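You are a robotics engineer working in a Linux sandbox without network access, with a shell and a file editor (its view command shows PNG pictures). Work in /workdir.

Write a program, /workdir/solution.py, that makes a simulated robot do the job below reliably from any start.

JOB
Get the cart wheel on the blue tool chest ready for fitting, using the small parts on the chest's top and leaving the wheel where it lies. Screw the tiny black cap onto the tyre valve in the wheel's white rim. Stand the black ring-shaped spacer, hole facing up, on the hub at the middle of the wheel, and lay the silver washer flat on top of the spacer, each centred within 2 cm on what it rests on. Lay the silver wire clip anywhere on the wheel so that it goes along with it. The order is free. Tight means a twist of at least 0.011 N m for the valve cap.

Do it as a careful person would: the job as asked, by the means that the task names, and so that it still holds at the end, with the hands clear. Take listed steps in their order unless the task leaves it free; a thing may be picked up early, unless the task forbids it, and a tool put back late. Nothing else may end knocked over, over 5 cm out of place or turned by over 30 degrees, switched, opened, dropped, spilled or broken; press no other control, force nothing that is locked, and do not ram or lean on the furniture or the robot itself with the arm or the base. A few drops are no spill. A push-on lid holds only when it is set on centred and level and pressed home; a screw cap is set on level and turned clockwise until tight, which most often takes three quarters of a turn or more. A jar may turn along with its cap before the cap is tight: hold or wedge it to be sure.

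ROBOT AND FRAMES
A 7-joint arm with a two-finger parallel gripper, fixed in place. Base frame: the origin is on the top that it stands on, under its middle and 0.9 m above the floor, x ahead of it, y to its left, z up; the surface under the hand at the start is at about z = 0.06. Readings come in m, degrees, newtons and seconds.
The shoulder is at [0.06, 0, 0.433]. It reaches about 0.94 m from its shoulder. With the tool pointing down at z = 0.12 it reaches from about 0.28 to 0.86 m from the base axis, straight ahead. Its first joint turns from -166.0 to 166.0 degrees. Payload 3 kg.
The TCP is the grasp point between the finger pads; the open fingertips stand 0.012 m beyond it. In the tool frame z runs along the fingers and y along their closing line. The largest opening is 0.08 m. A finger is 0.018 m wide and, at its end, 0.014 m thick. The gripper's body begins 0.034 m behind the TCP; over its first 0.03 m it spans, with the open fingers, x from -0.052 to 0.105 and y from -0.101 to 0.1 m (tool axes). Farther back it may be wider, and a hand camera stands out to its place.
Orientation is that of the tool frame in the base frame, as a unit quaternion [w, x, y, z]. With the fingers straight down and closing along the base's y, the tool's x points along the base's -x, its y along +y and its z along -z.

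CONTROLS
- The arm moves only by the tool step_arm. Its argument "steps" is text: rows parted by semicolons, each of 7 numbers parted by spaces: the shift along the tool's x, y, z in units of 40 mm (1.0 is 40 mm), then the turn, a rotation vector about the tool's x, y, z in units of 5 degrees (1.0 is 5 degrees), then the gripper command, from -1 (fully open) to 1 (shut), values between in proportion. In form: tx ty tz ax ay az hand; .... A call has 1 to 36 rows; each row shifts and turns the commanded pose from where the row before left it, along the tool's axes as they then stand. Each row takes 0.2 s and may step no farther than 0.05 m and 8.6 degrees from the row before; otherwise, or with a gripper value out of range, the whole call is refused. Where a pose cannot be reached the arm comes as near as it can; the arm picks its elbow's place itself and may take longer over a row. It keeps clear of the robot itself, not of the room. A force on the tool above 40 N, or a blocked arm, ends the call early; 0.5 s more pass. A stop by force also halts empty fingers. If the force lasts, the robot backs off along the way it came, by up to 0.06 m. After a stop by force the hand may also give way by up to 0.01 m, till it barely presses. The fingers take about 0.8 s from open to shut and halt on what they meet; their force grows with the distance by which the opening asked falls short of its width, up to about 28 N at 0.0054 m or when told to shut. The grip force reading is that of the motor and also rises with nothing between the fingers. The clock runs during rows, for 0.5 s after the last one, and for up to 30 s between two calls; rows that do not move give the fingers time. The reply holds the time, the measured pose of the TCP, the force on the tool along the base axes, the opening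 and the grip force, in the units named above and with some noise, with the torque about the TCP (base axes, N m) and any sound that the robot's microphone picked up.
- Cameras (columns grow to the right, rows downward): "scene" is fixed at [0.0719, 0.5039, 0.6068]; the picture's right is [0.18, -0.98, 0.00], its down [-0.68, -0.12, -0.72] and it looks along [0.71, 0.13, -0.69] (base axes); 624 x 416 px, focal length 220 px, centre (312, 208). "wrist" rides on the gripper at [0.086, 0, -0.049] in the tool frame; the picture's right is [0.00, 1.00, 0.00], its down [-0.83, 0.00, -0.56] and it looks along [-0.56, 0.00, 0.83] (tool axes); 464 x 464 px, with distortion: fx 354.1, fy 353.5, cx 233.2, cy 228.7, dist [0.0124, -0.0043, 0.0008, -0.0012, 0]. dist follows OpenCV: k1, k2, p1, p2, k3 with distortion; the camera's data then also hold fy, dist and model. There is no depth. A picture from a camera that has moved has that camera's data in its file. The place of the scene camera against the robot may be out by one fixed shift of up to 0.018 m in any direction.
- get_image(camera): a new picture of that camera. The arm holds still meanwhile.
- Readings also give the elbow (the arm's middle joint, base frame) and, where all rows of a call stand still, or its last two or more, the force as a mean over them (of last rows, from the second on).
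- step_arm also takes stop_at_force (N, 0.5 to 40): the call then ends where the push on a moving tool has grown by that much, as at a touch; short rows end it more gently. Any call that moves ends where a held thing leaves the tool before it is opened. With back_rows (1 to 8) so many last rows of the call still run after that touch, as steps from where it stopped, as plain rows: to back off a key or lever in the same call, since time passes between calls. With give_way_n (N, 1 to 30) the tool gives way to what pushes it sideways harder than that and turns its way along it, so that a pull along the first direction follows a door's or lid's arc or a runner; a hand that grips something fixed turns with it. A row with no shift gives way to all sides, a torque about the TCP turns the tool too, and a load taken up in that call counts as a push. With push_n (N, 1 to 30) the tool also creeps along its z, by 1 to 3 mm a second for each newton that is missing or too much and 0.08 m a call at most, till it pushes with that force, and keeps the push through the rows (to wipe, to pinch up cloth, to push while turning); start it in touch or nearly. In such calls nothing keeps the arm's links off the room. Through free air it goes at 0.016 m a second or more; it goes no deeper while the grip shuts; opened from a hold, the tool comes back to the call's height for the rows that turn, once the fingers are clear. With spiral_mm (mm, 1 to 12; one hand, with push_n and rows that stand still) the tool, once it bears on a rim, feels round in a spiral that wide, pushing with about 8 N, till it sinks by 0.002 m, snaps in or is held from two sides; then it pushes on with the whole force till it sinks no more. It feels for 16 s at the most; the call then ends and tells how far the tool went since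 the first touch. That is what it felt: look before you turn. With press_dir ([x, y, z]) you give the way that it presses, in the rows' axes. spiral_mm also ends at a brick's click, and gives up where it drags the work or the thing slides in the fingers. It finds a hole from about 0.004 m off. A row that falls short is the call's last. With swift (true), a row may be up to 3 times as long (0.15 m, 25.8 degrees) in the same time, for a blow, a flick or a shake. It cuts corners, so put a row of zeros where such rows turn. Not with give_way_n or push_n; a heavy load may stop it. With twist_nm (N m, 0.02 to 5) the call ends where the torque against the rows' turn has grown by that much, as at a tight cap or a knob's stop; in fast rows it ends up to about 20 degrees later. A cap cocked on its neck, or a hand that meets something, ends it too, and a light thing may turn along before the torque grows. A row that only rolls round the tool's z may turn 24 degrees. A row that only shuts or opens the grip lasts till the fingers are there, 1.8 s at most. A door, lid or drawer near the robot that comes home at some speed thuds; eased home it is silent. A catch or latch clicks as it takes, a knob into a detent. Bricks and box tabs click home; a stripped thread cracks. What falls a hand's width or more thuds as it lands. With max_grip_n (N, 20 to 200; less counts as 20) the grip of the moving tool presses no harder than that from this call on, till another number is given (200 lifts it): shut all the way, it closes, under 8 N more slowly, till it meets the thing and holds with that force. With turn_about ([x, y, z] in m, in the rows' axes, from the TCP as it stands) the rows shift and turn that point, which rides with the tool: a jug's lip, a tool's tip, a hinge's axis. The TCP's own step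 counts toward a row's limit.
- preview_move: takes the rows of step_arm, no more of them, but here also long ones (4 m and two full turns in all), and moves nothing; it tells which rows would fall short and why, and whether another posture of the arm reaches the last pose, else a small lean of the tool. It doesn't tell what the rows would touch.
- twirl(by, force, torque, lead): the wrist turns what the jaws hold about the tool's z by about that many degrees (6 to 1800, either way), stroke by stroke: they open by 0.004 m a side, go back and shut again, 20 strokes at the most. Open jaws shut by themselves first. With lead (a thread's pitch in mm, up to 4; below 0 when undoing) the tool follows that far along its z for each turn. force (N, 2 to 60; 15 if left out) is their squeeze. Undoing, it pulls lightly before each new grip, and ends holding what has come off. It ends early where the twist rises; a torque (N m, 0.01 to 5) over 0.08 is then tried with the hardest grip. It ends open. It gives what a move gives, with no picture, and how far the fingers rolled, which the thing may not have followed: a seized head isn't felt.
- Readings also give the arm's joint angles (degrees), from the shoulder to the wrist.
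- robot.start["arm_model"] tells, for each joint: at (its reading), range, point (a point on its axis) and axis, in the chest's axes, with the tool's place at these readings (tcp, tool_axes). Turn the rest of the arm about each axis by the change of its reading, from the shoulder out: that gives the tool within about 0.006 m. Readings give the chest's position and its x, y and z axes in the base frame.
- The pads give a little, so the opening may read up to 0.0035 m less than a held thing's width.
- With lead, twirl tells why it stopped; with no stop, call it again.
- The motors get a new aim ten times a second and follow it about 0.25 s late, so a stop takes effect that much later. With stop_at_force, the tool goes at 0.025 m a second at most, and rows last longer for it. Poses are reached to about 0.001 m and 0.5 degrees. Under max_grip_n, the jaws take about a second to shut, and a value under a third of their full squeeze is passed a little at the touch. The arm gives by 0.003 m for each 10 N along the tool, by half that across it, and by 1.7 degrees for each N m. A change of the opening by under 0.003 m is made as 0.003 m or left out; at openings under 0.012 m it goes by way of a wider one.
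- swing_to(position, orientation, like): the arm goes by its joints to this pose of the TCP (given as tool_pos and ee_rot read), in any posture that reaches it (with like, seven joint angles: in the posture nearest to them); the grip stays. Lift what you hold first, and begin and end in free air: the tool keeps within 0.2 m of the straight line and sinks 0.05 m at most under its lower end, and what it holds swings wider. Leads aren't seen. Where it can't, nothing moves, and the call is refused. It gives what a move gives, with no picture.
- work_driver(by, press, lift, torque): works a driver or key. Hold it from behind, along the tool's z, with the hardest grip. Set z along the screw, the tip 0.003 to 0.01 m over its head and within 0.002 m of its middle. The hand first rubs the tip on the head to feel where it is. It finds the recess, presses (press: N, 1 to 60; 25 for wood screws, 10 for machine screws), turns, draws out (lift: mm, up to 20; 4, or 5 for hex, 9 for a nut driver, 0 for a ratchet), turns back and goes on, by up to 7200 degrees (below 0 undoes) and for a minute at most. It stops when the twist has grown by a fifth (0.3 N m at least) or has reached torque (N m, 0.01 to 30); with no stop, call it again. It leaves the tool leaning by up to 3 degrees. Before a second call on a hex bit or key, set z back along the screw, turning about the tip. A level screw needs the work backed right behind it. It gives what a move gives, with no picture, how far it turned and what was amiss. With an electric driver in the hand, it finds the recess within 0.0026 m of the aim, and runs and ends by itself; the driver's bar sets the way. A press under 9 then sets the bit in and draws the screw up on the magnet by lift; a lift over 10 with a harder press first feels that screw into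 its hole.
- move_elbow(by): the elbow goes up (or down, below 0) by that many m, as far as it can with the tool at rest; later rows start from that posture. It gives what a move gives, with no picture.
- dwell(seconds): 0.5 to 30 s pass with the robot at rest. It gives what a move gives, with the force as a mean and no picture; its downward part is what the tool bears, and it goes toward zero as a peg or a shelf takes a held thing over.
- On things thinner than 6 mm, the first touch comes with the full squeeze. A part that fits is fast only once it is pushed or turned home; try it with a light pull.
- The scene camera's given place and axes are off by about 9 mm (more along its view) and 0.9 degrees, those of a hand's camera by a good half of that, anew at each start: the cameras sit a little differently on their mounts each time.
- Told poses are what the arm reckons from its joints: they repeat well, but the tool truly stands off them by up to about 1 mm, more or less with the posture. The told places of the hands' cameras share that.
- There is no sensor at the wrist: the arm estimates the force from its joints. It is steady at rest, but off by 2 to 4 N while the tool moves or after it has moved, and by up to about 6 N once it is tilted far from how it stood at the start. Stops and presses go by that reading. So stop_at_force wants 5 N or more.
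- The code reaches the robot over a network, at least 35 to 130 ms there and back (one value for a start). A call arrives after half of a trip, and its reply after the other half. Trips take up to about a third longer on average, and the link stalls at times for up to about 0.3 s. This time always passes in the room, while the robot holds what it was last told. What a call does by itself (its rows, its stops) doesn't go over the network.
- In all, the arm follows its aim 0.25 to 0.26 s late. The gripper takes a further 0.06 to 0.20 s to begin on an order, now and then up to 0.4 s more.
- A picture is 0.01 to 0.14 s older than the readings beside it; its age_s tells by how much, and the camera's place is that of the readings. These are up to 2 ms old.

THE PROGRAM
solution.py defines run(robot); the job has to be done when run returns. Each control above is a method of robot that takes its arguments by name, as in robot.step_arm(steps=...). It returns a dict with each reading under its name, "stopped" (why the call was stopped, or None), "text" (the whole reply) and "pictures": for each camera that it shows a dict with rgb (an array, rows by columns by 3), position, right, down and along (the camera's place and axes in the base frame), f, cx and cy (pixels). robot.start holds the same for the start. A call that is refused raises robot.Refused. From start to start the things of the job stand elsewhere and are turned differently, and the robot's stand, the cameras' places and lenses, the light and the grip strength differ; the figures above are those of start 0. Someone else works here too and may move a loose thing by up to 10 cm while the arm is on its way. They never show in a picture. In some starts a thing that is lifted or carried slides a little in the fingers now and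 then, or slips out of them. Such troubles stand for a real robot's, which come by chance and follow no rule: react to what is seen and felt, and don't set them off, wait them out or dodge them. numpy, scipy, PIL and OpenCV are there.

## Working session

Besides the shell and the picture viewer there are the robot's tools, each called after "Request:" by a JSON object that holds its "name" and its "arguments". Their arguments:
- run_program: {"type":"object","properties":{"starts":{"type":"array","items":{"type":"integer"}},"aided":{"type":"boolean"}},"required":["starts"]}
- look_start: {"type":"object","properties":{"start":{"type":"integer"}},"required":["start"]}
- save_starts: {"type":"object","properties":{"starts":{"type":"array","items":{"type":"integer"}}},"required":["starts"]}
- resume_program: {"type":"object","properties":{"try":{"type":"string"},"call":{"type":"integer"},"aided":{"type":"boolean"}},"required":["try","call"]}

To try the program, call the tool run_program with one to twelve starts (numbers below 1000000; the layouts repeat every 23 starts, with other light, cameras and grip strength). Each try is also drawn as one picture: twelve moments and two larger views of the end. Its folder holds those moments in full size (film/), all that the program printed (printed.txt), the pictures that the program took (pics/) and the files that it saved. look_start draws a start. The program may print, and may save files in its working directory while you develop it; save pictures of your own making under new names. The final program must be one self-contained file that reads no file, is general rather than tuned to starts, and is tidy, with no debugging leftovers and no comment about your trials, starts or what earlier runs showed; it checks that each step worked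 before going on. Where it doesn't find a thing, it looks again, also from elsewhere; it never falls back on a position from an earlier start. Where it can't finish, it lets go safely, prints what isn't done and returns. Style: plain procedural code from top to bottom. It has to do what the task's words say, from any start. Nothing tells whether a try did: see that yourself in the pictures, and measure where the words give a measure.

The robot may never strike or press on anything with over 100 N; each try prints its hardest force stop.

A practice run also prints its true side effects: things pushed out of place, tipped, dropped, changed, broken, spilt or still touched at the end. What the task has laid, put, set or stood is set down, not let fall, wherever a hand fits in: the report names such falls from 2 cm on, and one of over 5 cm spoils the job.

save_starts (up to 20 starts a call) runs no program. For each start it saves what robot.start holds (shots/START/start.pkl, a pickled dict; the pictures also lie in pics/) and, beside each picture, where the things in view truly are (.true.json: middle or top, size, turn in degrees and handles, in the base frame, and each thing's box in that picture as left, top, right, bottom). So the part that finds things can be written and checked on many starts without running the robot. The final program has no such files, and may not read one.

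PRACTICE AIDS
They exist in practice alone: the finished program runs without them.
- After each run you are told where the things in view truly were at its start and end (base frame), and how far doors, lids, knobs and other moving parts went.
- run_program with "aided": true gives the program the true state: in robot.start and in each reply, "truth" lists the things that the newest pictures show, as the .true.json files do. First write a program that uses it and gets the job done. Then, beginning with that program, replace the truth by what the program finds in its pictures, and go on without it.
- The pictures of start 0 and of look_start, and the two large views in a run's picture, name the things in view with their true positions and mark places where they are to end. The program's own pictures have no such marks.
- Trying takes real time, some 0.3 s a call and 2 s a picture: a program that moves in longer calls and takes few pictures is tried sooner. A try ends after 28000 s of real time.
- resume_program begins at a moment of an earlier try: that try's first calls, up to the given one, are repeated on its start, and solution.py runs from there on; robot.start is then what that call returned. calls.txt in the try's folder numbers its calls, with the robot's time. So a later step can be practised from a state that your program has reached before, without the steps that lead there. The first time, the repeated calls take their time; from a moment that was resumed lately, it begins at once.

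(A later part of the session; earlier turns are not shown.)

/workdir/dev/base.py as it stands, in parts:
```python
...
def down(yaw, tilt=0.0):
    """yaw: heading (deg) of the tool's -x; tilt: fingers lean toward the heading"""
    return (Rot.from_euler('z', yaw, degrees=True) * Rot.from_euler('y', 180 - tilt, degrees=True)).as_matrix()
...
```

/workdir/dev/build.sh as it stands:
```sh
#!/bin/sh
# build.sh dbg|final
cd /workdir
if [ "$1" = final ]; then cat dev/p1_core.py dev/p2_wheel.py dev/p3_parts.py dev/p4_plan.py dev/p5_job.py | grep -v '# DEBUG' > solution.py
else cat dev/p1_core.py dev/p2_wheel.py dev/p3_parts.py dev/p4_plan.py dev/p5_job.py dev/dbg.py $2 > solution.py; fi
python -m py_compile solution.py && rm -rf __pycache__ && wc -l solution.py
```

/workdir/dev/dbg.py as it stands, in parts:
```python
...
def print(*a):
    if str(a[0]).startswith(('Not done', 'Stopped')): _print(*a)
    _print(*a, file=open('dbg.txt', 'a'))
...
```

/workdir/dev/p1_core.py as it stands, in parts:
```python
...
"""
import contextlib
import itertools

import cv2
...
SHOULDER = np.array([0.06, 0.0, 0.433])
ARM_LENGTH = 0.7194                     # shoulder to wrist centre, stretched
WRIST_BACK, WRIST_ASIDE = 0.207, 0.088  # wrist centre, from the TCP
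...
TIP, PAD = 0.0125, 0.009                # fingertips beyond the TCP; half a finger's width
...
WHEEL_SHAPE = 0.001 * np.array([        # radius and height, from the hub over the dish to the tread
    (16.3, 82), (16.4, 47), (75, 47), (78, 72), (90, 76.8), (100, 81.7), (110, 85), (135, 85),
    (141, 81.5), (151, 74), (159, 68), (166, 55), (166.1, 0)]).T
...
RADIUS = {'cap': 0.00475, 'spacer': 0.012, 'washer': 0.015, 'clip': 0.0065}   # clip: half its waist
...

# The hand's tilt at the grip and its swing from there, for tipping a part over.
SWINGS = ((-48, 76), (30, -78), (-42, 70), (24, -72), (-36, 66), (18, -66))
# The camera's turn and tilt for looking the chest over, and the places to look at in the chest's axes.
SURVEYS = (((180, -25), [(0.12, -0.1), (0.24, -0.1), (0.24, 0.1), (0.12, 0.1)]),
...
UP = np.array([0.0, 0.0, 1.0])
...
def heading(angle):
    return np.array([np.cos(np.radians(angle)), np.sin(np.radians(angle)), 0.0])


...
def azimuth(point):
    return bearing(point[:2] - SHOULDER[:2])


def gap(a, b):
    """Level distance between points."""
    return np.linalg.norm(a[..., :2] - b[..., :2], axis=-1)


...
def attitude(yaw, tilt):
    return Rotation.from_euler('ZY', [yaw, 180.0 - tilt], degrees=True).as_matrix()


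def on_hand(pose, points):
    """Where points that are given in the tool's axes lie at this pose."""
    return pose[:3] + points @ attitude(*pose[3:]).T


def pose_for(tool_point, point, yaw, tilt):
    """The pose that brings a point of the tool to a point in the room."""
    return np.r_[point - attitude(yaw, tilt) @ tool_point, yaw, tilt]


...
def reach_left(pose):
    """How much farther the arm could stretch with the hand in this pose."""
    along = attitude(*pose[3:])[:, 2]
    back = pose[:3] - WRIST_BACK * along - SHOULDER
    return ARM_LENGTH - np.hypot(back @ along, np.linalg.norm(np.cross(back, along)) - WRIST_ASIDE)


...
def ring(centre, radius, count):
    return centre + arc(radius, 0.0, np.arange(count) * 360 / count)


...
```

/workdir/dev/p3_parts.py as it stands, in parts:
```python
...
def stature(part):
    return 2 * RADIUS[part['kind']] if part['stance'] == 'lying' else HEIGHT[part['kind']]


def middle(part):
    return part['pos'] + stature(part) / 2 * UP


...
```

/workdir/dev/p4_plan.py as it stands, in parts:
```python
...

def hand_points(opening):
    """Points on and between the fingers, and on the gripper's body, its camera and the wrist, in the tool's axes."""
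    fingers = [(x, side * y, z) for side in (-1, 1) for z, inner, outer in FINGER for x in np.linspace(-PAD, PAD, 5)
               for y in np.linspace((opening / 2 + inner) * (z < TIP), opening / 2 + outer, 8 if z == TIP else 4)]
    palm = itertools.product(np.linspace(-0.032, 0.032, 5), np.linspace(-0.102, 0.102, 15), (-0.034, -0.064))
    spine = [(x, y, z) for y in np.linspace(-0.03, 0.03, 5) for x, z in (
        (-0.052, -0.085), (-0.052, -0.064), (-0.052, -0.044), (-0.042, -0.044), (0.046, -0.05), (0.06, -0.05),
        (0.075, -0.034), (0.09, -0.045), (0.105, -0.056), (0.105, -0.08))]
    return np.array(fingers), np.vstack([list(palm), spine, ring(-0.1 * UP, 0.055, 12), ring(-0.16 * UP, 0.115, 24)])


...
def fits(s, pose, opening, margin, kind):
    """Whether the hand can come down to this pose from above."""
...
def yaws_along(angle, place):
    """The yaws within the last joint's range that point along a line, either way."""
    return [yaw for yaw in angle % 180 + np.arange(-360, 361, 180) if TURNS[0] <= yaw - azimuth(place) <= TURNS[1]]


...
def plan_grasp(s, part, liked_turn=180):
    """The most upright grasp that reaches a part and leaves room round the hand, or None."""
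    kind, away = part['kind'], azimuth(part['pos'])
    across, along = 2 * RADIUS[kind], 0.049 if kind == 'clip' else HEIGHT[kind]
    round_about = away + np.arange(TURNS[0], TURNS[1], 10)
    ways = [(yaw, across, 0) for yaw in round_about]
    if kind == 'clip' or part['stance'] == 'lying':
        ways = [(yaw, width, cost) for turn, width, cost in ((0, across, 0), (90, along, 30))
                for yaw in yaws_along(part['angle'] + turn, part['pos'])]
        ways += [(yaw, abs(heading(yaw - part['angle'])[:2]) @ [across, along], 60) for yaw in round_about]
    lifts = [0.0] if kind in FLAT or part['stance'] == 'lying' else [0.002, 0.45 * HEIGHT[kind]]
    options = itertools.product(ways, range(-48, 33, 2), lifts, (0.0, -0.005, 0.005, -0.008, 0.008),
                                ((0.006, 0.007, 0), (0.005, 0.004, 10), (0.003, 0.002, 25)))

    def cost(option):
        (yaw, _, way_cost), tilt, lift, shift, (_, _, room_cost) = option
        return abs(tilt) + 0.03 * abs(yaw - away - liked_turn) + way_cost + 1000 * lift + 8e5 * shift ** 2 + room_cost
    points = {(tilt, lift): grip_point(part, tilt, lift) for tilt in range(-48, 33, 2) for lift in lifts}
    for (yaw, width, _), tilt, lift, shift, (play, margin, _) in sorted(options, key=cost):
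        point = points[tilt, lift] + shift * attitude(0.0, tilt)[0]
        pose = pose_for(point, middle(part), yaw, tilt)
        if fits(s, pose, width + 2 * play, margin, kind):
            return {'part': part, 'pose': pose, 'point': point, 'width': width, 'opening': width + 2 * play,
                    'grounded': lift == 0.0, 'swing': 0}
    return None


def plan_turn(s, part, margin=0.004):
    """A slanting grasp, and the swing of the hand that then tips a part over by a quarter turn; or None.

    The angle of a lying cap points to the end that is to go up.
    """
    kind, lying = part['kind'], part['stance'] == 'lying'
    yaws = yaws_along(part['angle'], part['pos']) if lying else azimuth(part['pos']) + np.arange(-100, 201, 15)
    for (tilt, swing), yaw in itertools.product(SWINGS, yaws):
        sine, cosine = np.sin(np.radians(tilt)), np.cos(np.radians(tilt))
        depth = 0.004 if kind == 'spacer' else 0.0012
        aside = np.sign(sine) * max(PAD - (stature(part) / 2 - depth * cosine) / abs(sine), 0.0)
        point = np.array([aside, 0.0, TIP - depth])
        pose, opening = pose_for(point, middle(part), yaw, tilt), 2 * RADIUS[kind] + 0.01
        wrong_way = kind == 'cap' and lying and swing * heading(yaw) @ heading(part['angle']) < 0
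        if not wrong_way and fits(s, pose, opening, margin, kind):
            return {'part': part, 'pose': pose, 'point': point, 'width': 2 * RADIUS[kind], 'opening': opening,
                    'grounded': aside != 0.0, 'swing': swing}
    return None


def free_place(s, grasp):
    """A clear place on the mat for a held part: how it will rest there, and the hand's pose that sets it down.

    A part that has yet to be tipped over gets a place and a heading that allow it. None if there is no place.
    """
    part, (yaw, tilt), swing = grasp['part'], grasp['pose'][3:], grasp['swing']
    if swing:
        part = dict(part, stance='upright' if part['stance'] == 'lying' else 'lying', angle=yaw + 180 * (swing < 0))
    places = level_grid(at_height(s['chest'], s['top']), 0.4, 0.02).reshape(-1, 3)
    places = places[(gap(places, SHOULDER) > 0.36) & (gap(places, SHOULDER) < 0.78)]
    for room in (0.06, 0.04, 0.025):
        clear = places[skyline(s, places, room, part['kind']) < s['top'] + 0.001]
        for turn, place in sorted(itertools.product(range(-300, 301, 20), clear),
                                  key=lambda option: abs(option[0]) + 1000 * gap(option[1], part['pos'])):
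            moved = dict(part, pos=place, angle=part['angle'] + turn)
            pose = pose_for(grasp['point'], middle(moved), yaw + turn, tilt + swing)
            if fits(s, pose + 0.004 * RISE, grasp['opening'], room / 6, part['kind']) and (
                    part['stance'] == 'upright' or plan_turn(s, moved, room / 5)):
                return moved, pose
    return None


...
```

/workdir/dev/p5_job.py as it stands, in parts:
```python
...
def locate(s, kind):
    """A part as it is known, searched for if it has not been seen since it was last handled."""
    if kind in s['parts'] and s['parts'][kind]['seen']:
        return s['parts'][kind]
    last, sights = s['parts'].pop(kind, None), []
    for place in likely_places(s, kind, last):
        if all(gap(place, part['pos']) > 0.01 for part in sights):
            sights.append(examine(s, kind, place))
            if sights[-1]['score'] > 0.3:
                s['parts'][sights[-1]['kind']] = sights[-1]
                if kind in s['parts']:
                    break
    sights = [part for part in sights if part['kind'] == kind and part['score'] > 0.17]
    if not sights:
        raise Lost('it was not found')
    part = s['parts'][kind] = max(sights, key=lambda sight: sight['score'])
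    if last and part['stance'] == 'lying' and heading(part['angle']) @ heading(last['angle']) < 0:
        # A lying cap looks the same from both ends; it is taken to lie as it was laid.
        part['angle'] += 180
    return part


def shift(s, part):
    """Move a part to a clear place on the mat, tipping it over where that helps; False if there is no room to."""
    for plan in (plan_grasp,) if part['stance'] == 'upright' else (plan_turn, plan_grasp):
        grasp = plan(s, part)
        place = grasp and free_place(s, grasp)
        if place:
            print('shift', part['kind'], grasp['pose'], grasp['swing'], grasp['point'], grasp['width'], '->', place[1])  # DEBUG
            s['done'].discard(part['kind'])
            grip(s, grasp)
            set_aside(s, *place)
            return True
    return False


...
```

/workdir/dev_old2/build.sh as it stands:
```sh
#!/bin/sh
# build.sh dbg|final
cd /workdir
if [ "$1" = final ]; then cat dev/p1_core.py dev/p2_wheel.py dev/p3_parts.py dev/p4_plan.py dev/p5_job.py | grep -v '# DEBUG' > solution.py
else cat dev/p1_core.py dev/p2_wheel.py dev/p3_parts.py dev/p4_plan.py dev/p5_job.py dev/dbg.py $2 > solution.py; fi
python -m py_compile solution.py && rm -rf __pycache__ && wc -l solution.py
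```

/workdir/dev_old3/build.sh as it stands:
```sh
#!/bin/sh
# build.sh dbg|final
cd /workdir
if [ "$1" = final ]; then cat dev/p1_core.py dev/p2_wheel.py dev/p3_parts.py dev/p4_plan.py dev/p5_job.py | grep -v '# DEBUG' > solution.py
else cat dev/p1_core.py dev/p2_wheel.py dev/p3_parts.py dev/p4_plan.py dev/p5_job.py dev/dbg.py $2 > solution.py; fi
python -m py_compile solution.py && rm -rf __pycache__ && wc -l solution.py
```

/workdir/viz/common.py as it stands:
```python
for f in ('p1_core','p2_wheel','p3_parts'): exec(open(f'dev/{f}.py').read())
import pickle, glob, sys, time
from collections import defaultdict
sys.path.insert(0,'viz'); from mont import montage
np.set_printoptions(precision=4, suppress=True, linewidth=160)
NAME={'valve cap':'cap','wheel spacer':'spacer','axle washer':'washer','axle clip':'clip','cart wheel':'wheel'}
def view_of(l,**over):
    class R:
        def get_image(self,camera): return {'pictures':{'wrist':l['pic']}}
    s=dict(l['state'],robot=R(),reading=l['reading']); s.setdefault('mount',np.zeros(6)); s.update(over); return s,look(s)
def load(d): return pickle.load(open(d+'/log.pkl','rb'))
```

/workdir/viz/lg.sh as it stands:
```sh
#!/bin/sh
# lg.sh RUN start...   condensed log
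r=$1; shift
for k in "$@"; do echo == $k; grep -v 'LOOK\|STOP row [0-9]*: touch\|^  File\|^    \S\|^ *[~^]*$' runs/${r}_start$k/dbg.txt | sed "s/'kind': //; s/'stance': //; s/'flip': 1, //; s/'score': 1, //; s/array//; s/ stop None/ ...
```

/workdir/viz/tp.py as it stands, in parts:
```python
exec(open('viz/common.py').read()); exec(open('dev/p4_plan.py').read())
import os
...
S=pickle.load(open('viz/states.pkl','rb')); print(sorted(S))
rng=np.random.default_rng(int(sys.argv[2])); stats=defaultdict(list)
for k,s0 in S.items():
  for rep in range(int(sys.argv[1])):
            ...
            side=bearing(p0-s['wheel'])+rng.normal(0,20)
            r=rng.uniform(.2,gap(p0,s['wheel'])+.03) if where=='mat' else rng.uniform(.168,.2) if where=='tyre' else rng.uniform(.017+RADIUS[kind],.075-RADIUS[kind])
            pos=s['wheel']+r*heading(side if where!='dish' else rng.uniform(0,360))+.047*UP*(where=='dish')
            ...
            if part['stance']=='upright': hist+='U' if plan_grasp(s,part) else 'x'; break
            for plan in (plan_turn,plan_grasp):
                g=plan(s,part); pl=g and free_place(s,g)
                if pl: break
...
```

```bash
cd /workdir && python - <<'E'
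p=open('dev/p1_core.py').read()
p=p.replace('''    return Rotation.from_euler('ZY', [yaw, 180.0 - tilt], degrees=True).as_matrix()
''','''    """The tool's axes, as columns."""
    (cy, ct), (sy, st) = np.cos(np.radians([yaw, tilt])), np.sin(np.radians([yaw, tilt]))
    return np.array([[-cy * ct, -sy, cy * st], [-sy * ct, cy, sy * st], [-st, 0.0, -ct]])
''')
p=p.replace('''    return ARM_LENGTH - np.hypot(back @ along, np.linalg.norm(np.cross(back, along)) - WRIST_ASIDE)
''','''    return ARM_LENGTH - np.hypot(back @ along, np.linalg.norm(back - (back @ along) * along) - WRIST_ASIDE)
''')
p=p.replace("import contextlib\n","import contextlib\nimport functools\n")
open('dev/p1_core.py','w').write(p)
p=open('dev/p4_plan.py').read()
p=p.replace("def hand_points(","@functools.lru_cache(maxsize=64)\ndef hand_points(")
p=p.replace("""    options = itertools.product(ways, range(-48, 33, 2), lifts, (0.0, -0.005, 0.005, -0.008, 0.008),
                                ((0.006, 0.007, 0), (0.005, 0.004, 10), (0.003, 0.002, 25)))
""","""    most = 0.012 if (kind, part['stance']) == ('spacer', 'lying') else 0.008
    options = itertools.product(ways, TILTS, lifts, (0.0, -0.005, 0.005, -most, most), ROOMS)
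""").replace("for tilt in range(-48, 33, 2) for lift","for tilt in TILTS for lift")
p=p.replace("""    The angle of a lying cap points to the end that is to go up.
""","""    The angle of a cap that was laid on its side by the hand points to its closed end, which has to go up.
""").replace("wrong_way = kind == 'cap' and lying and swing","wrong_way = part.get('laid') and swing")
p=p.replace("""        part = dict(part, stance='upright' if part['stance'] == 'lying' else 'lying', angle=yaw + 180 * (swing < 0))
""","""        laid = part['stance'] == 'inverted'
        part = dict(part, stance='lying' if laid else 'upright', laid=laid, angle=yaw + 180 * (swing < 0))
""")
open('dev/p4_plan.py','w').write(p)
p=open('dev/p1_core.py').read()
p=p.replace("# The hand's tilt at the grip and","""# Tilts to try for a grasp, and the room to ask for: play at each finger, margin round the hand, and what that costs.
TILTS = (*range(-48, -30, 6), *range(-30, 33, 2))
ROOMS = ((0.006, 0.007, 0), (0.005, 0.004, 10), (0.003, 0.002, 25), (0.0025, 0.0, 60))
# The hand's tilt at the grip and""")
open('dev/p1_core.py','w').write(p)
p=open('dev/p5_job.py').read()
old=p[p.index("    if last and part['stance'] == 'lying'"):p.index("    return part\n\n\ndef shift")]
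p=p.replace(old,"""    if last and last.get('laid') and part['stance'] == 'lying' and gap(part['pos'], last['pos']) < 0.03:
        part.update(laid=True, angle=part['angle'] + 180 * (heading(part['angle']) @ heading(last['angle']) < 0))
""")
open('dev/p5_job.py','w').write(p)
E
python - <<'E'
exec(open('viz/common.py').read()); exec(open('dev/p4_plan.py').read())
assert np.allclose(attitude(37,-21),Rotation.from_euler('ZY', [37, 201], degrees=True).as_matrix())
for kind,st,to in (('cap','lying','upright'),('cap','inverted','lying'),('spacer','lying','upright')):
  for tilt,swing in SWINGS+((-30,72),(-48,68),(-48,60),(12,-60),(30,-66),(30,-60)):
    part=dict(kind=kind,stance=st); sine, cosine = np.sin(np.radians(tilt)), np.cos(np.radians(tilt))
    depth = 0.004 if kind == 'spacer' else 0.0012
    aside = np.sign(sine) * max(PAD - (stature(part) / 2 - depth * cosine) / abs(sine), 0.0)
    point = np.array([aside, 0.0, TIP - depth]); out=[]
    for t,p in ((tilt,part),(tilt+swing,dict(part,stance=to))):
        pose=pose_for(point,stature(p)/2*UP,0,t); f,b=hand_points(.02); out+=[on_hand(pose,f)[:,2].min(),on_hand(pose,b)[:,2].min()]
    print(kind,st,tilt,swing,'aside %.1f'%(1000*aside),(1000*np.array(out)).round(1))
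E
```

```text
cap lying -48 76 aside -3.7 [ 0.   5.9 -1.   9.1]
cap lying 30 -78 aside 1.6 [ 0.   7.3 -2.7  3.2]
cap lying -42 70 aside -3.2 [ 0.  13.2 -0.8  9.3]
cap lying 24 -72 aside 0.0 [ 0.  15.6 -1.5  4.3]
cap lying -36 66 aside -2.6 [ 0.  20.4 -0.8  6.4]
cap lying 18 -66 aside 0.0 [ 0.8 24.7 -1.5  4.4]
cap lying -30 72 aside -1.6 [  0.   27.4  -2.  -15.3]
cap lying -48 68 aside -3.7 [ 0.   5.9  0.5 21.7]
cap lying -48 60 aside -3.7 [ 0.   5.9  2.2 33.9]
cap lying 12 -60 aside 0.0 [ 1.7 33.5 -1.5  4.4]
cap lying 30 -66 aside 1.6 [ 0.   7.3 -1.2 19.2]
cap lying 30 -60 aside 1.6 [ 0.   7.3 -0.3 27.1]
cap inverted -48 76 aside -2.0 [ 0.   5.9 -1.5  8.6]
cap inverted 30 -78 aside 0.0 [ 0.5  7.7 -2.7  3.1]
cap inverted -42 70 aside -1.4 [ 0.  13.2 -1.2  8.9]
cap inverted 24 -72 aside 0.0 [ 1.2 16.9 -2.7  3.1]
cap inverted -36 66 aside -0.4 [ 0.  20.4 -1.   6.3]
cap inverted 18 -66 aside 0.0 [ 2.1 25.9 -2.7  3.1]
cap inverted -30 72 aside -0.0 [  0.5  27.9  -2.2 -15.5]
cap inverted -48 68 aside -2.0 [ 0.   5.9 -0.1 21. ]
cap inverted -48 60 aside -2.0 [ 0.   5.9  1.3 33. ]
cap inverted 12 -60 aside 0.0 [ 3.  34.7 -2.7  3.1]
cap inverted 30 -66 aside 0.0 [ 0.5  7.7 -1.5 18.9]
cap inverted 30 -60 aside 0.0 [ 0.5  7.7 -0.8 26.6]
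spacer lying -48 76 aside -0.0 [ 2.6  8.5  3.2 13.3]
spacer lying 30 -78 aside 0.0 [ 4.  11.3  1.6  7.5]
spacer lying -42 70 aside -0.0 [ 3.  16.2  3.2 13.3]
spacer lying 24 -72 aside 0.0 [ 4.7 20.3  1.6  7.5]
spacer lying -36 66 aside -0.0 [ 3.5 23.9  3.  10.3]
spacer lying 18 -66 aside 0.0 [ 5.4 29.2  1.6  7.5]
spacer lying -30 72 aside -0.0 [  4.   31.5   2.  -11.3]
spacer lying -48 68 aside -0.0 [ 2.6  8.5  4.2 25.3]
spacer lying -48 60 aside -0.0 [ 2.6  8.5  5.2 37. ]
spacer lying 12 -60 aside 0.0 [ 6.2 38.   1.6  7.5]
spacer lying 30 -66 aside 0.0 [ 4.  11.3  2.5 22.9]
spacer lying 30 -60 aside 0.0 [ 4.  11.3  3.  30.5]
```

```bash
cd /workdir && python - <<'E'
p=open('dev/p1_core.py').read()
i=p.index("# The hand's tilt at the grip and"); j=p.index("# The camera's turn")
p=p[:i]+"""# The hand's tilts at the grip and at the release that tip a part over; the last two only lay a standing one down.
SWINGS = ((-48, 28), (30, -48), (-42, 28), (28, -42), (-36, 28), (28, -36), (-26, 26), (26, -26))
"""+p[j:]
open('dev/p1_core.py','w').write(p)
p=open('dev/p4_plan.py').read()
i=p.index("def plan_turn"); j=p.index("def free_place")
p=p[:i]+'''def turning_grasps(s, part, margin=0.003):
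    """Slanting grasps, each with the swing of the hand that then tips the part over by a quarter turn.

    The angle of a cap that the hand has laid on its side points to its closed end, which has to go up.
    """
    kind, lying = part['kind'], part['stance'] == 'lying'
    yaws = yaws_along(part['angle'], part['pos']) if lying else azimuth(part['pos']) + np.arange(-100, 201, 15)
    depth, width = (0.004 if kind == 'spacer' else 0.0012), 2 * RADIUS[kind]
    for tilt, end in SWINGS[:-2] if lying else SWINGS:
        sine, cosine = np.sin(np.radians(tilt)), np.cos(np.radians(tilt))
        aside = np.sign(sine) * max(PAD - (stature(part) / 2 - depth * cosine) / abs(sine), 0.0)
        point = np.array([aside, 0.0, TIP - depth])
        for yaw in yaws:
            pose = pose_for(point, middle(part), yaw, tilt)
            wrong_way = part.get('laid') and end * heading(yaw) @ heading(part['angle']) < 0
            if not wrong_way and fits(s, pose, width + 0.01, margin, kind):
                yield {'part': part, 'pose': pose, 'point': point, 'width': width, 'opening': width + 0.01,
                       'grounded': aside != 0.0, 'swing': end - tilt}
                break


'''+p[j:]
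p=p.replace("plan_turn(s, moved, room / 5))","any(turning_grasps(s, moved, room / 5)))")
open('dev/p4_plan.py','w').write(p)
p=open('dev/p5_job.py').read()
p=p.replace("""    for plan in (plan_grasp,) if part['stance'] == 'upright' else (plan_turn, plan_grasp):
        grasp = plan(s, part)
        place = grasp and free_place(s, grasp)
""","""    turning = [] if part['stance'] == 'upright' else turning_grasps(s, part)
    for grasp in itertools.chain(turning, [plan_grasp(s, part)]):
        place = grasp and free_place(s, grasp)
""")
open('dev/p5_job.py','w').write(p)
p=open('viz/tp.py').read()
p=p.replace("""            for plan in (plan_turn,plan_grasp):
                g=plan(s,part); pl=g and free_place(s,g)""","""            for g in itertools.chain(turning_grasps(s,part),[0]):
                g=g or plan_grasp(s,part); pl=g and free_place(s,g)""").replace("r=rng.uniform(.2,gap(p0,s['wheel'])+.03) if where=='mat' else rng.uniform(.168,.2) if where=='tyre' else rng.uniform(.017+RADIUS[kind],.075-RADIUS[kind])","r=rng.uniform(.2,gap(p0,s['wheel'])+.03) if where=='mat' else rng.uniform(.168,.185) if where=='tyre' else min(rng.uniform(.017+RADIUS[kind],.09-RADIUS[kind]),.075-RADIUS[kind])")
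p=p.replace("for k,s0 in S.items():","for k,s0 in list(S.items())[int(sys.argv[3])::2]:")
open('viz/tp.py','w').write(p)
E
export OMP_NUM_THREADS=1 OPENBLAS_NUM_THREADS=1; (timeout 560 python viz/tp.py 1 1 0 > /tmp/a.txt 2>&1 &  timeout 560 python viz/tp.py 1 2 1 > /tmp/b.txt 2>&1; wait); cat /tmp/a.txt /tmp/b.txt
```

```text
[2, 4, 5, 7, 8, 10, 11, 12, 14, 20, 22]
2 cap inverted tyre r 0.173 d 0.67 m!!ttU 19s
5 cap inverted mat r 0.307 d 0.78 !ttU 3s
22 cap lying tyre r 0.170 d 0.68 X 11s
('cap', 'lying', 'mat') {'mtU': 2, 'tU': 2, 'wtU': 2}
('cap', 'lying', 'tyre') {'wtU': 4, 'mtU': 1, 'X': 1}
('cap', 'lying', 'dish') {'mtU': 4, 'wtU': 2}
('cap', 'inverted', 'mat') {'ttU': 5, '!ttU': 1}
('cap', 'inverted', 'tyre') {'m!!ttU': 1, 'ttU': 4, 'mttU': 1}
('cap', 'inverted', 'dish') {'mttU': 6}
('spacer', 'lying', 'mat') {'mtU': 4, 'tU': 2}
('spacer', 'lying', 'tyre') {'mtU': 2, 'wtU': 4}
('spacer', 'lying', 'dish') {'mtU': 4, 'wtU': 2}
[2, 4, 5, 7, 8, 10, 11, 12, 14, 20, 22]
4 spacer lying dish r 0.063 d 0.51 X 10s
11 cap lying tyre r 0.168 d 0.61 X 12s
11 spacer lying dish r 0.063 d 0.51 X 10s
('cap', 'lying', 'mat') {'wtU': 2, 'tU': 3}
('cap', 'lying', 'tyre') {'wtU': 4, 'X': 1}
('cap', 'lying', 'dish') {'wtU': 2, 'mtU': 3}
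('cap', 'inverted', 'mat') {'ttU': 4, 'mttU': 1}
('cap', 'inverted', 'tyre') {'mttU': 1, 'ttU': 4}
('cap', 'inverted', 'dish') {'mttU': 5}
('spacer', 'lying', 'mat') {'tU': 2, 'mtU': 2, 'wtU': 1}
('spacer', 'lying', 'tyre') {'wtU': 4, 'mtU': 1}
('spacer', 'lying', 'dish') {'X': 2, 'wtU': 3}
```

```bash
cd /workdir && sh dev/build.sh dbg
```

```text
1337 solution.py
```

Request:
{"name": "run_program", "arguments": {"starts": [46,47,48,49,50,30], "aided": true}}

```text
start 46: the program ran to its end; ended at 510 s after 194 calls; force stops 0; side effects: none; picture: runs/023_start46/film.png
truly, at the start (base frame, m): cart wheel middle [0.485, 0.277, 0.103], turned -176.0 degrees; wheel spacer middle [0.589, 0.564, 0.071], turned 98.0 degrees; axle washer middle [0.647, 0.538, 0.061], turned 131.0 degrees; axle clip middle [0.742, 0.441, 0.061], turned 135.0 degrees
truly, at the end (base frame, m): cart wheel middle [0.485, 0.277, 0.103], turned -176.0 degrees; wheel spacer middle [0.484, 0.277, 0.154], turned 98.0 degrees; axle washer middle [0.486, 0.278, 0.166], turned 167.0 degrees; axle clip middle [0.59, 0.338, 0.146], turned 32.0 degrees; valve cap middle [0.433, 0.274, 0.132], turned 110.0 degrees; top tool chest drawer middle [0.502, 0.488, -0.03], slid to 0.0 (shut 0.0, open 0.375); second tool chest drawer middle [0.502, 0.488, -0.126], slid to 0.0 (shut 0.0, open 0.375)
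truly, parts that move: top tool chest drawer slides from 0 (shut) to 375 (open) mm: 0 at the start, 0 to 0 on the way, 0 at the end; second tool chest drawer slides from 0 (shut) to 375 (open) mm: 0 at the start, 0 to 0 on the way, 0 at the end; third tool chest drawer slides from 0 (shut) to 375 (open) mm: 0 at the start, 0 to 0 on the way, 0 at the end; fourth tool chest drawer slides from 0 (shut) to 375 (open) mm: 0 at the start, 0 to 0 on the way, 0 at the end

start 47: the program ran to its end; ended at 423 s after 142 calls; force stops 0; side effects: none; picture: runs/023_start47/film.png
truly, at the start (base frame, m): cart wheel middle [0.486, -0.048, 0.103], turned -7.0 degrees; wheel spacer middle [0.842, 0.04, 0.071], turned 118.0 degrees; axle washer middle [0.841, -0.089, 0.061], turned -155.0 degrees; axle clip middle [0.736, -0.213, 0.061], turned 90.0 degrees
truly, at the end (base frame, m): cart wheel middle [0.486, -0.048, 0.103], turned -7.0 degrees; wheel spacer middle [0.486, -0.048, 0.154], turned 116.0 degrees; axle washer middle [0.489, -0.049, 0.166], turned -165.0 degrees; axle clip middle [0.585, -0.118, 0.146], turned -34.0 degrees; valve cap middle [0.538, -0.054, 0.132], turned 90.0 degrees; top tool chest drawer middle [0.6, -0.01, -0.03], slid to 0.0 (shut 0.0, open 0.375); second tool chest drawer middle [0.6, -0.01, -0.126], slid to 0.0 (shut 0.0, open 0.375)
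truly, parts that move: top tool chest drawer slides from 0 (shut) to 375 (open) mm: 0 at the start, 0 to 0 on the way, 0 at the end; second tool chest drawer slides from 0 (shut) to 375 (open) mm: 0 at the start, 0 to 0 on the way, 0 at the end; third tool chest drawer slides from 0 (shut) to 375 (open) mm: 0 at the start, 0 to 0 on the way, 0 at the end; fourth tool chest drawer slides from 0 (shut) to 375 (open) mm: 0 at the start, 0 to 0 on the way, 0 at the end

start 48: the program ran to its end; ended at 1248 s after 497 calls; force stops 0; side effects: none; picture: runs/023_start48/film.png
truly, at the start (base frame, m): cart wheel middle [0.438, 0.354, 0.103], turned 135.0 degrees; wheel spacer middle [0.523, 0.711, 0.071], turned 43.0 degrees; axle washer middle [0.677, 0.591, 0.061], turned 53.0 degrees; axle clip middle [0.671, 0.441, 0.061], turned 135.0 degrees
truly, at the end (base frame, m): cart wheel middle [0.438, 0.354, 0.103], turned 135.0 degrees; wheel spacer middle [0.439, 0.356, 0.154], turned 41.0 degrees; axle washer middle [0.677, 0.591, 0.061], turned 53.0 degrees; axle clip middle [0.554, 0.392, 0.146], turned 21.0 degrees; valve cap middle [0.401, 0.391, 0.132], turned 133.0 degrees; top tool chest drawer middle [0.432, 0.488, -0.03], slid to 0.0 (shut 0.0, open 0.375); second tool chest drawer middle [0.432, 0.488, -0.126], slid to 0.0 (shut 0.0, open 0.375)
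truly, parts that move: top tool chest drawer slides from 0 (shut) to 375 (open) mm: 0 at the start, 0 to 0 on the way, 0 at the end; second tool chest drawer slides from 0 (shut) to 375 (open) mm: 0 at the start, 0 to 0 on the way, 0 at the end; third tool chest drawer slides from 0 (shut) to 375 (open) mm: 0 at the start, 0 to 0 on the way, 0 at the end; fourth tool chest drawer slides from 0 (shut) to 375 (open) mm: 0 at the start, 0 to 0 on the way, 0 at the end
Not done: the washer is not in its place (a move was stopped in row 18: the arm was blocked).

start 49: the program ran to its end; ended at 467 s after 170 calls; force stops 0; side effects: none; picture: runs/023_start49/film.png
truly, at the start (base frame, m): cart wheel middle [0.422, 0.308, 0.103], turned 108.0 degrees; wheel spacer middle [0.62, 0.558, 0.071], turned 144.0 degrees; axle washer middle [0.69, 0.41, 0.061], turned 146.0 degrees; axle clip middle [0.671, 0.441, 0.061], turned 135.0 degrees
truly, at the end (base frame, m): cart wheel middle [0.422, 0.307, 0.103], turned 108.0 degrees; wheel spacer middle [0.422, 0.307, 0.154], turned 145.0 degrees; axle washer middle [0.421, 0.307, 0.166], turned 145.0 degrees; axle clip middle [0.532, 0.362, 0.146], turned 28.0 degrees; valve cap middle [0.406, 0.357, 0.132], turned 129.0 degrees; top tool chest drawer middle [0.432, 0.488, -0.03], slid to 0.0 (shut 0.0, open 0.375)
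truly, parts that move: top tool chest drawer slides from 0 (shut) to 375 (open) mm: 0 at the start, 0 to 0 on the way, 0 at the end

start 50: the program ran to its end; ended at 524 s after 187 calls; force stops 0; side effects: none; picture: runs/023_start50/film.png
truly, at the start (base frame, m): cart wheel middle [0.455, 0.207, 0.103], turned 70.0 degrees; wheel spacer middle [0.765, 0.256, 0.071], turned -48.0 degrees; axle washer middle [0.799, 0.146, 0.061], turned -7.0 degrees; axle clip middle [0.736, 0.037, 0.061], turned 90.0 degrees
truly, at the end (base frame, m): cart wheel middle [0.455, 0.207, 0.103], turned 70.0 degrees; wheel spacer middle [0.454, 0.206, 0.154], turned -46.0 degrees; axle washer middle [0.455, 0.206, 0.166], turned -13.0 degrees; axle clip middle [0.557, 0.141, 0.146], turned -32.0 degrees; valve cap middle [0.473, 0.256, 0.132], turned 90.0 degrees; top tool chest drawer middle [0.6, 0.24, -0.03], slid to 0.0 (shut 0.0, open 0.375); second tool chest drawer middle [0.6, 0.24, -0.126], slid to 0.0 (shut 0.0, open 0.375)
truly, parts that move: top tool chest drawer slides from 0 (shut) to 375 (open) mm: 0 at the start, 0 to 0 on the way, 0 at the end; second tool chest drawer slides from 0 (shut) to 375 (open) mm: 0 at the start, 0 to 0 on the way, 0 at the end; third tool chest drawer slides from 0 (shut) to 375 (open) mm: 0 at the start, 0 to 0 on the way, 0 at the end; fourth tool chest drawer slides from 0 (shut) to 375 (open) mm: 0 at the start, 0 to 0 on the way, 0 at the end

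start 30: the program ran to its end; ended at 547 s after 203 calls; force stops 0; side effects: none; picture: runs/023_start30/film.png
truly, at the start (base frame, m): cart wheel middle [0.513, 0.288, 0.103], turned 47.0 degrees; wheel spacer middle [0.537, 0.55, 0.071], turned -46.0 degrees; axle washer middle [0.671, 0.576, 0.061], turned 37.0 degrees; axle clip middle [0.707, 0.405, 0.061], turned 135.0 degrees
truly, at the end (base frame, m): cart wheel middle [0.513, 0.288, 0.103], turned 47.0 degrees; wheel spacer middle [0.514, 0.289, 0.154], turned -46.0 degrees; axle washer middle [0.515, 0.291, 0.166], turned 18.0 degrees; axle clip middle [0.624, 0.34, 0.146], turned 27.0 degrees; valve cap middle [0.549, 0.326, 0.132], turned 154.0 degrees; top tool chest drawer middle [0.467, 0.452, -0.03], slid to 0.0 (shut 0.0, open 0.375); second tool chest drawer middle [0.467, 0.452, -0.126], slid to 0.0 (shut 0.0, open 0.375)
truly, parts that move: top tool chest drawer slides from 0 (shut) to 375 (open) mm: 0 at the start, 0 to 0 on the way, 0 at the end; second tool chest drawer slides from 0 (shut) to 375 (open) mm: 0 at the start, 0 to 0 on the way, 0 at the end; third tool chest drawer slides from 0 (shut) to 375 (open) mm: 0 at the start, 0 to 0 on the way, 0 at the end; fourth tool chest drawer slides from 0 (shut) to 375 (open) mm: 0 at the start, 0 to 0 on the way, 0 at the end
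```

```bash
cd /workdir; sed -i "s/cut -c1-150/cut -c1-\${W:-150}/" viz/lg.sh; sh viz/lg.sh 023 48 | grep -v 'wheel check\|twirl' | head -42; for k in 46 49 50 30; do echo; echo == $k; grep 'FAILED\|examined\|changes\|shift' runs/023_start$k/dbg.txt | cut -c1-230; done
```

```text
== 48
SEEN 11 review t=36 spacer[523 711  11]/0/43 washer[677 591   1]/0/53 clip[671 441   1]/90/135 cap[474 601   6]/0/135
review set() False spacer 0.15 [0.005  0.0057 0.    ] washer 0.20 [0.0107 0.009  0.022 ]
  65.8 gripped | pos [0.4721 0.602  0.0751] ang [236.   0.] w 0.0091
  72.3 touch -0.0049 | pos [0.4014 0.3903 0.1428] ang [236.   0.] w 0.0089 stop row 7: touch
  76.6 step_arm STOP row 10: it sank and bears again, or is held from two sides {'the tool went since the first touch': [0.0, 0.0001, -0.0004]}
  76.6 spiral 0.0053 [-0.0001 -0.      0.0007] | pos [0.4016 0.3905 0.1424] ang [236.   0.] w 0.0082 stop row 10: it sank and bears again, or is held 
SEEN 17 review t=240 spacer[523 711  11]/0/43 washer[677 591   1]/0/53 clip[671 441   1]/90/135 cap[402 390  72]/0/133
review {'cap'} True spacer 0.13 [0.005  0.0063 0.    ] washer 0.21 [0.0098 0.0095 0.022 ]
 269.6 FAILED spacer a move was stopped in row 20: the force on the tool changed by as much as was asked | pos [0.522  0.7092 0.0852] ang [237. -24.] 
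SEEN 22 review t=278 spacer[523 711  11]/0/43 washer[677 591   1]/0/53 clip[671 441   1]/90/135 cap[402 390  72]/0/133
review {'cap'} True spacer 0.15 [0.0055 0.0055 0.    ] washer 0.19 [0.0112 0.0088 0.022 ]
SEEN 27 examine t=301 spacer[523 711  11]/0/43 washer[677 591   1]/0/53 clip[671 441   1]/90/135 cap[402 390  72]/0/133
examined [522. 711.   0.] [('spacer', 0.71), ('washer', 0.23), ('clip', 0.19)] spacer upright [522.4 710.8  11.7] -7.0
 332.0 FAILED spacer a move was stopped in row 20: the force on the tool changed by as much as was asked | pos [0.5213 0.7096 0.085 ] ang [237. -24.] 
SEEN 31 review t=340 spacer[523 711  11]/0/43 washer[677 591   1]/0/53 clip[671 441   1]/90/135 cap[402 390  72]/0/133
review {'cap'} True spacer 0.16 [0.0045 0.0067 0.    ] washer 0.21 [0.0093 0.0097 0.022 ]
SEEN 36 examine t=364 spacer[523 711  11]/0/43 washer[677 591   1]/0/53 clip[671 441   1]/90/135 cap[402 390  72]/0/133
SEEN 39 examine t=378 spacer[523 711  11]/0/43 washer[677 591   1]/0/53 clip[671 441   1]/90/135 cap[402 390  72]/0/133
examined [522. 711.   0.] [('spacer', 0.73), ('washer', 0.24), ('clip', 0.18)] spacer upright [522.4 710.8  11.7] -7.0
 394.9 FAILED spacer a move was stopped in row 20: the force on the tool changed by as much as was asked | pos [0.5208 0.7097 0.0851] ang [237. -24.] 
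SEEN 40 review t=403 spacer[523 711  11]/0/43 washer[677 591   1]/0/53 clip[671 441   1]/90/135 cap[402 390  72]/0/133
review {'cap'} True spacer 0.15 [0.0048 0.0062 0.    ] washer 0.18 [0.011  0.0088 0.022 ]
SEEN 45 examine t=427 spacer[523 711  11]/0/43 washer[677 591   1]/0/53 clip[671 441   1]/90/135 cap[402 390  72]/0/133
SEEN 47 examine t=436 spacer[523 711  11]/0/43 washer[677 591   1]/0/53 clip[671 441   1]/90/135 cap[402 390  72]/0/133
examined [522. 709.   0.] [('spacer', 0.71), ('washer', 0.24), ('clip', 0.22)] spacer upright [522.4 710.8  11.7] -7.0
 458.0 gripped | pos [0.522  0.7102 0.0845] ang [237. -24.] w 0.0224
 465.3 touch -0.0023 | pos [0.4374 0.3526 0.1654] ang [237. -24.] w 0.0222 stop row 6: touch
SEEN 50 review t=469 spacer[438 354  94]/0/41 washer[677 591   1]/0/53 clip[671 441   1]/90/135 cap[402 390  72]/0/133
review {'spacer', 'cap'} True spacer 0.72 [0.     0.0005 0.    ] washer 0.42 [0.     0.0028 0.022 ]
  499.4 step_arm STOP row 18: the arm was blocked (forearm on something outside) {}
 499.4 FAILED washer a move was stopped in row 18: the arm was blocked (forearm on something outside) | pos [0.6776 0.5919 0.1042] ang [214. -36.] w 0
SEEN 55 review t=507 spacer[439 354  94]/0/41 washer[677 591   1]/0/53 clip[671 441   1]/90/135 cap[402 390  72]/0/133
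review {'spacer', 'cap'} True spacer 0.72 [0.     0.0007 0.    ] washer 0.41 [0.    0.003 0.022]
SEEN 60 examine t=530 spacer[439 354  94]/0/41 washer[677 591   1]/0/53 clip[671 441   1]/90/135 cap[402 390  72]/0/133
SEEN 63 examine t=543 spacer[439 354  94]/0/41 washer[677 591   1]/0/53 clip[671 441   1]/90/135 cap[402 390  72]/0/133
examined [677. 591.   0.] [('washer', 0.89), ('clip', 0.2)] washer upright [677.4 591.6   1.7] -7.0
  558.5 step_arm STOP row 18: the arm was blocked {}
 558.5 FAILED washer a move was stopped in row 18: the arm was blocked | pos [0.6772 0.5921 0.1035] ang [214. -36.] w 0.0416 stop row 18: the arm was 
SEEN 64 review t=566 spacer[439 354  94]/0/41 washer[677 591   1]/0/53 clip[671 441   1]/90/135 cap[402 390  72]/0/133
review {'spacer', 'cap'} True spacer 0.73 [0.0002 0.001  0.    ] washer 0.42 [-0.0007  0.0035  0.022 ]
SEEN 69 examine t=589 spacer[439 354  94]/0/41 washer[677 591   1]/0/53 clip[671 441   1]/90/135 cap[402 390  72]/0/133

== 46
 303.5 FAILED washer a move was stopped in row 12: the held thing left the tool | pos [0.4838 0.2772 0.1856] ang [222.  -6.] w 0.0000 F [0.2 0.4 1.9] stop row 12: the held thing left the tool
changes [(array([0.029, 0.024, 0.047]), array([0.051], dtype=float32)), (array([-0.068 , -0.14  ,  0.0705]), array([0.0102], dtype=float32)), (array([ 0.02  , -0.146 ,  0.0767]), array([0.0068], dtype=float32)), (array([-0.018,  0
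examined [514. 301.  47.] [('washer', 0.59)] washer upright [515.9 311.5  48.5] -7.0
shift washer [ 0.5158  0.3115  0.1203 54.3444 -2.    ] 0 [-0.0004  0.      0.0118] 0.03 -> [ 0.6511  0.4761  0.0733 54.3444 -2.    ]
examined [651. 475.   0.] [('clip', 0.2), ('washer', 0.86)] washer upright [650.9 475.6   1.5] -7.0
examined [587. 341.  86.] [('clip', 0.72)] clip upright [587.3 340.3  85.8] 303

== 49
 301.6 FAILED washer it is not in the fingers | pos [0.691  0.4107 0.0725] ang [153.  -0.] w 0.0000 F [-0.2 -0.2  3.5] stop None
examined [736. 435.   0.] [('washer', 0.86), ('clip', 0.2)] washer upright [735.8 435.5   1.7] -7.0
examined [530. 364.  86.] [('clip', 0.75)] clip upright [529.7 364.9  87. ] 298

== 50
  69.6 FAILED cap a move was stopped in row 20: the force on the tool changed by as much as was asked | pos [0.7114 0.2893 0.0948] ang [204.  -0.] w 0.0215 F [ 1.  -1.1  1.7] stop row 20: touch
examined [703. 268.   0.] [('spacer', 0.67), ('cap', 0.15), ('washer', 0.13), ('clip', 0.15)] spacer upright [705.5 262.2  11.2] -7.0
examined [693. 253.   0.] [('spacer', 0.14), ('cap', 0.19), ('washer', 0.19), ('clip', 0.23)] cap lying [693.5 254.7   5. ] 152
examined [714. 292.   0.] [('spacer', 0.09), ('cap', 0.55), ('washer', 0.11), ('clip', 0.19)] cap upright [709.8 289.9   6.2] -7.0
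examined [557. 144.  86.] [('clip', 0.73)] clip upright [557.7 143.8  86.5] 238

== 30
 311.0 FAILED washer it is not in the fingers | pos [0.6733 0.5772 0.0774] ang [223. -24.] w 0.0000 F [ 2.  -0.7  0.4] stop None
examined [673. 576.   0.] [('washer', 0.91), ('clip', 0.2)] washer upright [672.3 576.    2.2] -7.0
 430.0 FAILED clip a move was stopped in row 8: the held thing left the tool | pos [0.6701 0.3813 0.1526] ang [183.   4.] w 0.0000 F [ 0.6 -0.2  0. ] stop row 8: the held thing left the tool
examined [711. 384.   0.] [('clip', 0.81)] clip upright [707.3 383.7   2.5] 13
examined [622. 342.  85.] [('clip', 0.79)] clip upright [621.4 342.3  87.5] 297
```

```bash
cd /workdir && grep 'FAILED\|gripped' runs/023_start48/dbg.txt | cut -c1-250 | sed 's/a move was stopped in//; s/the force on the tool changed by as much as was asked/touch/g' | head -12; cat > viz/fa.py <<'E'
exec(open('viz/common.py').read()); exec(open('dev/p4_plan.py').read())
import re
def wrist(pose):
    along=attitude(*pose[3:])[:,2]; back=pose[:3]-WRIST_BACK*along-SHOULDER; side=back-(back@along)*along
    return SHOULDER+back-WRIST_ASIDE*side/np.linalg.norm(side)
rr=np.linspace(0,.166,84); surf=np.vstack([ring(np.interp(r,*WHEEL_SHAPE)*UP,r,180) for r in rr])
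out=[]
for d in sorted(glob.glob('runs/0[12][68023]_*')):
    try: L=load(d); W=[l['state']['wheel'] for l in L if 'wheel' in l['state']][0]; txt=open(d+'/dbg.txt').read()
    except Exception: continue
    for m in re.finditer(r'(gripped|blocked)[^|\n]*\| pos \[([^\]]*)\] ang \[([^\]]*)\]',txt):
        pose=np.array([*map(float,(m[2]+' '+m[3]).split())]); w=wrist(pose); P=surf+W
        out.append((np.linalg.norm(P-w,axis=1).min(),d[5:],m[1],pose[3]-azimuth(pose),pose[4],gap(pose,SHOULDER),reach_left(pose),w[2],gap(w,W)))
for o in sorted(out)[:22]: print('%.3f %s %s turn %.0f tilt %.0f d %.3f spare %.4f wz %.3f wr %.3f'%o)
print(sorted(round(o[6],4) for o in out)[:12])
pose=np.array([.677,.591,.074,43.8+180,-28]); w=wrist(pose); print(np.linalg.norm(surf+[.438,.354,.06]-w,axis=1).min(), reach_left(pose))
for t in range(-22,-38,-2): pose[4]=t; print(t,'%.3f %.4f'%(np.linalg.norm(surf+[.438,.354,.06]-wrist(pose),axis=1).min(), reach_left(pose)),end='; ')
E
python viz/fa.py; grep -n "washer" runs/010_start2/printed.txt | head
```

```text
  65.8 gripped | pos [0.4721 0.602  0.0751] ang [236.   0.] w 0.0091 F [ 0.3 -0.1  2.6] stop None
 269.6 FAILED spacer  row 20: touch | pos [0.522  0.7092 0.0852] ang [237. -24.] w 0.0365 F [ 0.9 -2.7  2.2] stop row 20: touch
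 332.0 FAILED spacer  row 20: touch | pos [0.5213 0.7096 0.085 ] ang [237. -24.] w 0.0359 F [ 0.8 -3.6  1. ] stop row 20: touch
 394.9 FAILED spacer  row 20: touch | pos [0.5208 0.7097 0.0851] ang [237. -24.] w 0.0361 F [ 0.9 -0.2  1.4] stop row 20: touch
 458.0 gripped | pos [0.522  0.7102 0.0845] ang [237. -24.] w 0.0224 F [ 0.5 -0.7  0.2] stop None
 499.4 FAILED washer  row 18: the arm was blocked (forearm on something outside) | pos [0.6776 0.5919 0.1042] ang [214. -36.] w 0.0416 F [-0.8 -2.9  0.1] stop row 18: the arm was blocked (forearm on something outside)
 558.5 FAILED washer  row 18: the arm was blocked | pos [0.6772 0.5921 0.1035] ang [214. -36.] w 0.0416 F [ 0.7 -2.5  1.4] stop row 18: the arm was blocked
 617.9 FAILED washer  row 18: the arm was blocked (forearm on something outside) | pos [0.6785 0.5922 0.1038] ang [214. -36.] w 0.0416 F [-0.5 -0.5  0. ] stop row 18: the arm was blocked (forearm on something outside)
 677.9 FAILED washer  row 18: the arm was blocked (forearm on something outside) | pos [0.6796 0.5927 0.1048] ang [213. -37.] w 0.0416 F [ 0.9 -0.9  0.2] stop row 18: the arm was blocked (forearm on something outside)
 737.8 FAILED washer  row 18: the arm was blocked | pos [0.6781 0.5918 0.1037] ang [214. -36.] w 0.0416 F [ 1.3 -3.4  3.1] stop row 18: the arm was blocked
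 797.3 FAILED washer  row 18: the arm was blocked | pos [0.6779 0.5915 0.102 ] ang [214. -36.] w 0.0416 F [-0.5 -1.4  0.4] stop row 18: the arm was blocked
 857.1 FAILED washer  row 18: the arm was blocked (forearm on something outside) | pos [0.678  0.5917 0.1036] ang [214. -36.] w 0.0416 F [-0.2 -3.6  0.2] stop row 18: the arm was blocked (forearm on something outside)
0.061 016_start25 gripped turn 180 tilt -32 d 0.854 spare 0.0111 wz 0.203 wr 0.153
0.064 020_start25 gripped turn 180 tilt -32 d 0.855 spare 0.0118 wz 0.206 wr 0.153
0.066 020_start25 blocked turn 180 tilt -32 d 0.855 spare 0.0116 wz 0.208 wr 0.154
0.072 020_start45 gripped turn 180 tilt -30 d 0.852 spare 0.0118 wz 0.213 wr 0.157
0.075 023_start48 blocked turn 170 tilt -37 d 0.857 spare 0.0220 wz 0.220 wr 0.147
0.075 023_start48 blocked turn 170 tilt -37 d 0.856 spare 0.0230 wz 0.220 wr 0.146
0.075 023_start48 blocked turn 170 tilt -36 d 0.855 spare 0.0220 wz 0.220 wr 0.147
0.075 023_start48 blocked turn 170 tilt -36 d 0.855 spare 0.0220 wz 0.220 wr 0.147
0.075 023_start48 blocked turn 169 tilt -37 d 0.857 spare 0.0217 wz 0.220 wr 0.147
0.076 023_start48 blocked turn 170 tilt -36 d 0.855 spare 0.0226 wz 0.220 wr 0.146
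0.077 023_start48 blocked turn 170 tilt -36 d 0.855 spare 0.0226 wz 0.221 wr 0.147
0.077 023_start48 blocked turn 170 tilt -36 d 0.856 spare 0.0223 wz 0.221 wr 0.147
0.077 023_start48 blocked turn 170 tilt -36 d 0.856 spare 0.0222 wz 0.222 wr 0.147
0.077 023_start48 blocked turn 170 tilt -36 d 0.856 spare 0.0217 wz 0.222 wr 0.148
0.077 023_start48 blocked turn 170 tilt -36 d 0.855 spare 0.0226 wz 0.222 wr 0.147
0.078 023_start48 blocked turn 170 tilt -36 d 0.856 spare 0.0220 wz 0.223 wr 0.148
0.081 020_start37 gripped turn -10 tilt 30 d 0.672 spare 0.1791 wz 0.214 wr 0.178
0.081 020_start28 gripped turn -28 tilt 30 d 0.766 spare 0.0877 wz 0.227 wr 0.136
0.094 018_start30 gripped turn 180 tilt -24 d 0.842 spare 0.0119 wz 0.229 wr 0.180
0.094 016_start30 gripped turn 180 tilt -24 d 0.842 spare 0.0119 wz 0.229 wr 0.180
0.094 023_start30 gripped turn 180 tilt -24 d 0.842 spare 0.0114 wz 0.229 wr 0.180
0.094 020_start37 gripped turn -15 tilt 24 d 0.673 spare 0.1695 wz 0.231 wr 0.173
[np.float64(0.0067), np.float64(0.0077), np.float64(0.0081), np.float64(0.0087), np.float64(0.0091), np.float64(0.0092), np.float64(0.0094), np.float64(0.0097), np.float64(0.0098), np.float64(0.0101), np.float64(0.0101), np.float64(0.0103)]
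0.07556745912583246 0.005923162157321693
-22 0.098 -0.0041; -24 0.090 -0.0004; -26 0.083 0.0029; -28 0.076 0.0059; -30 0.068 0.0086; -32 0.061 0.0109; -34 0.053 0.0129; -36 0.046 0.0146; 
```

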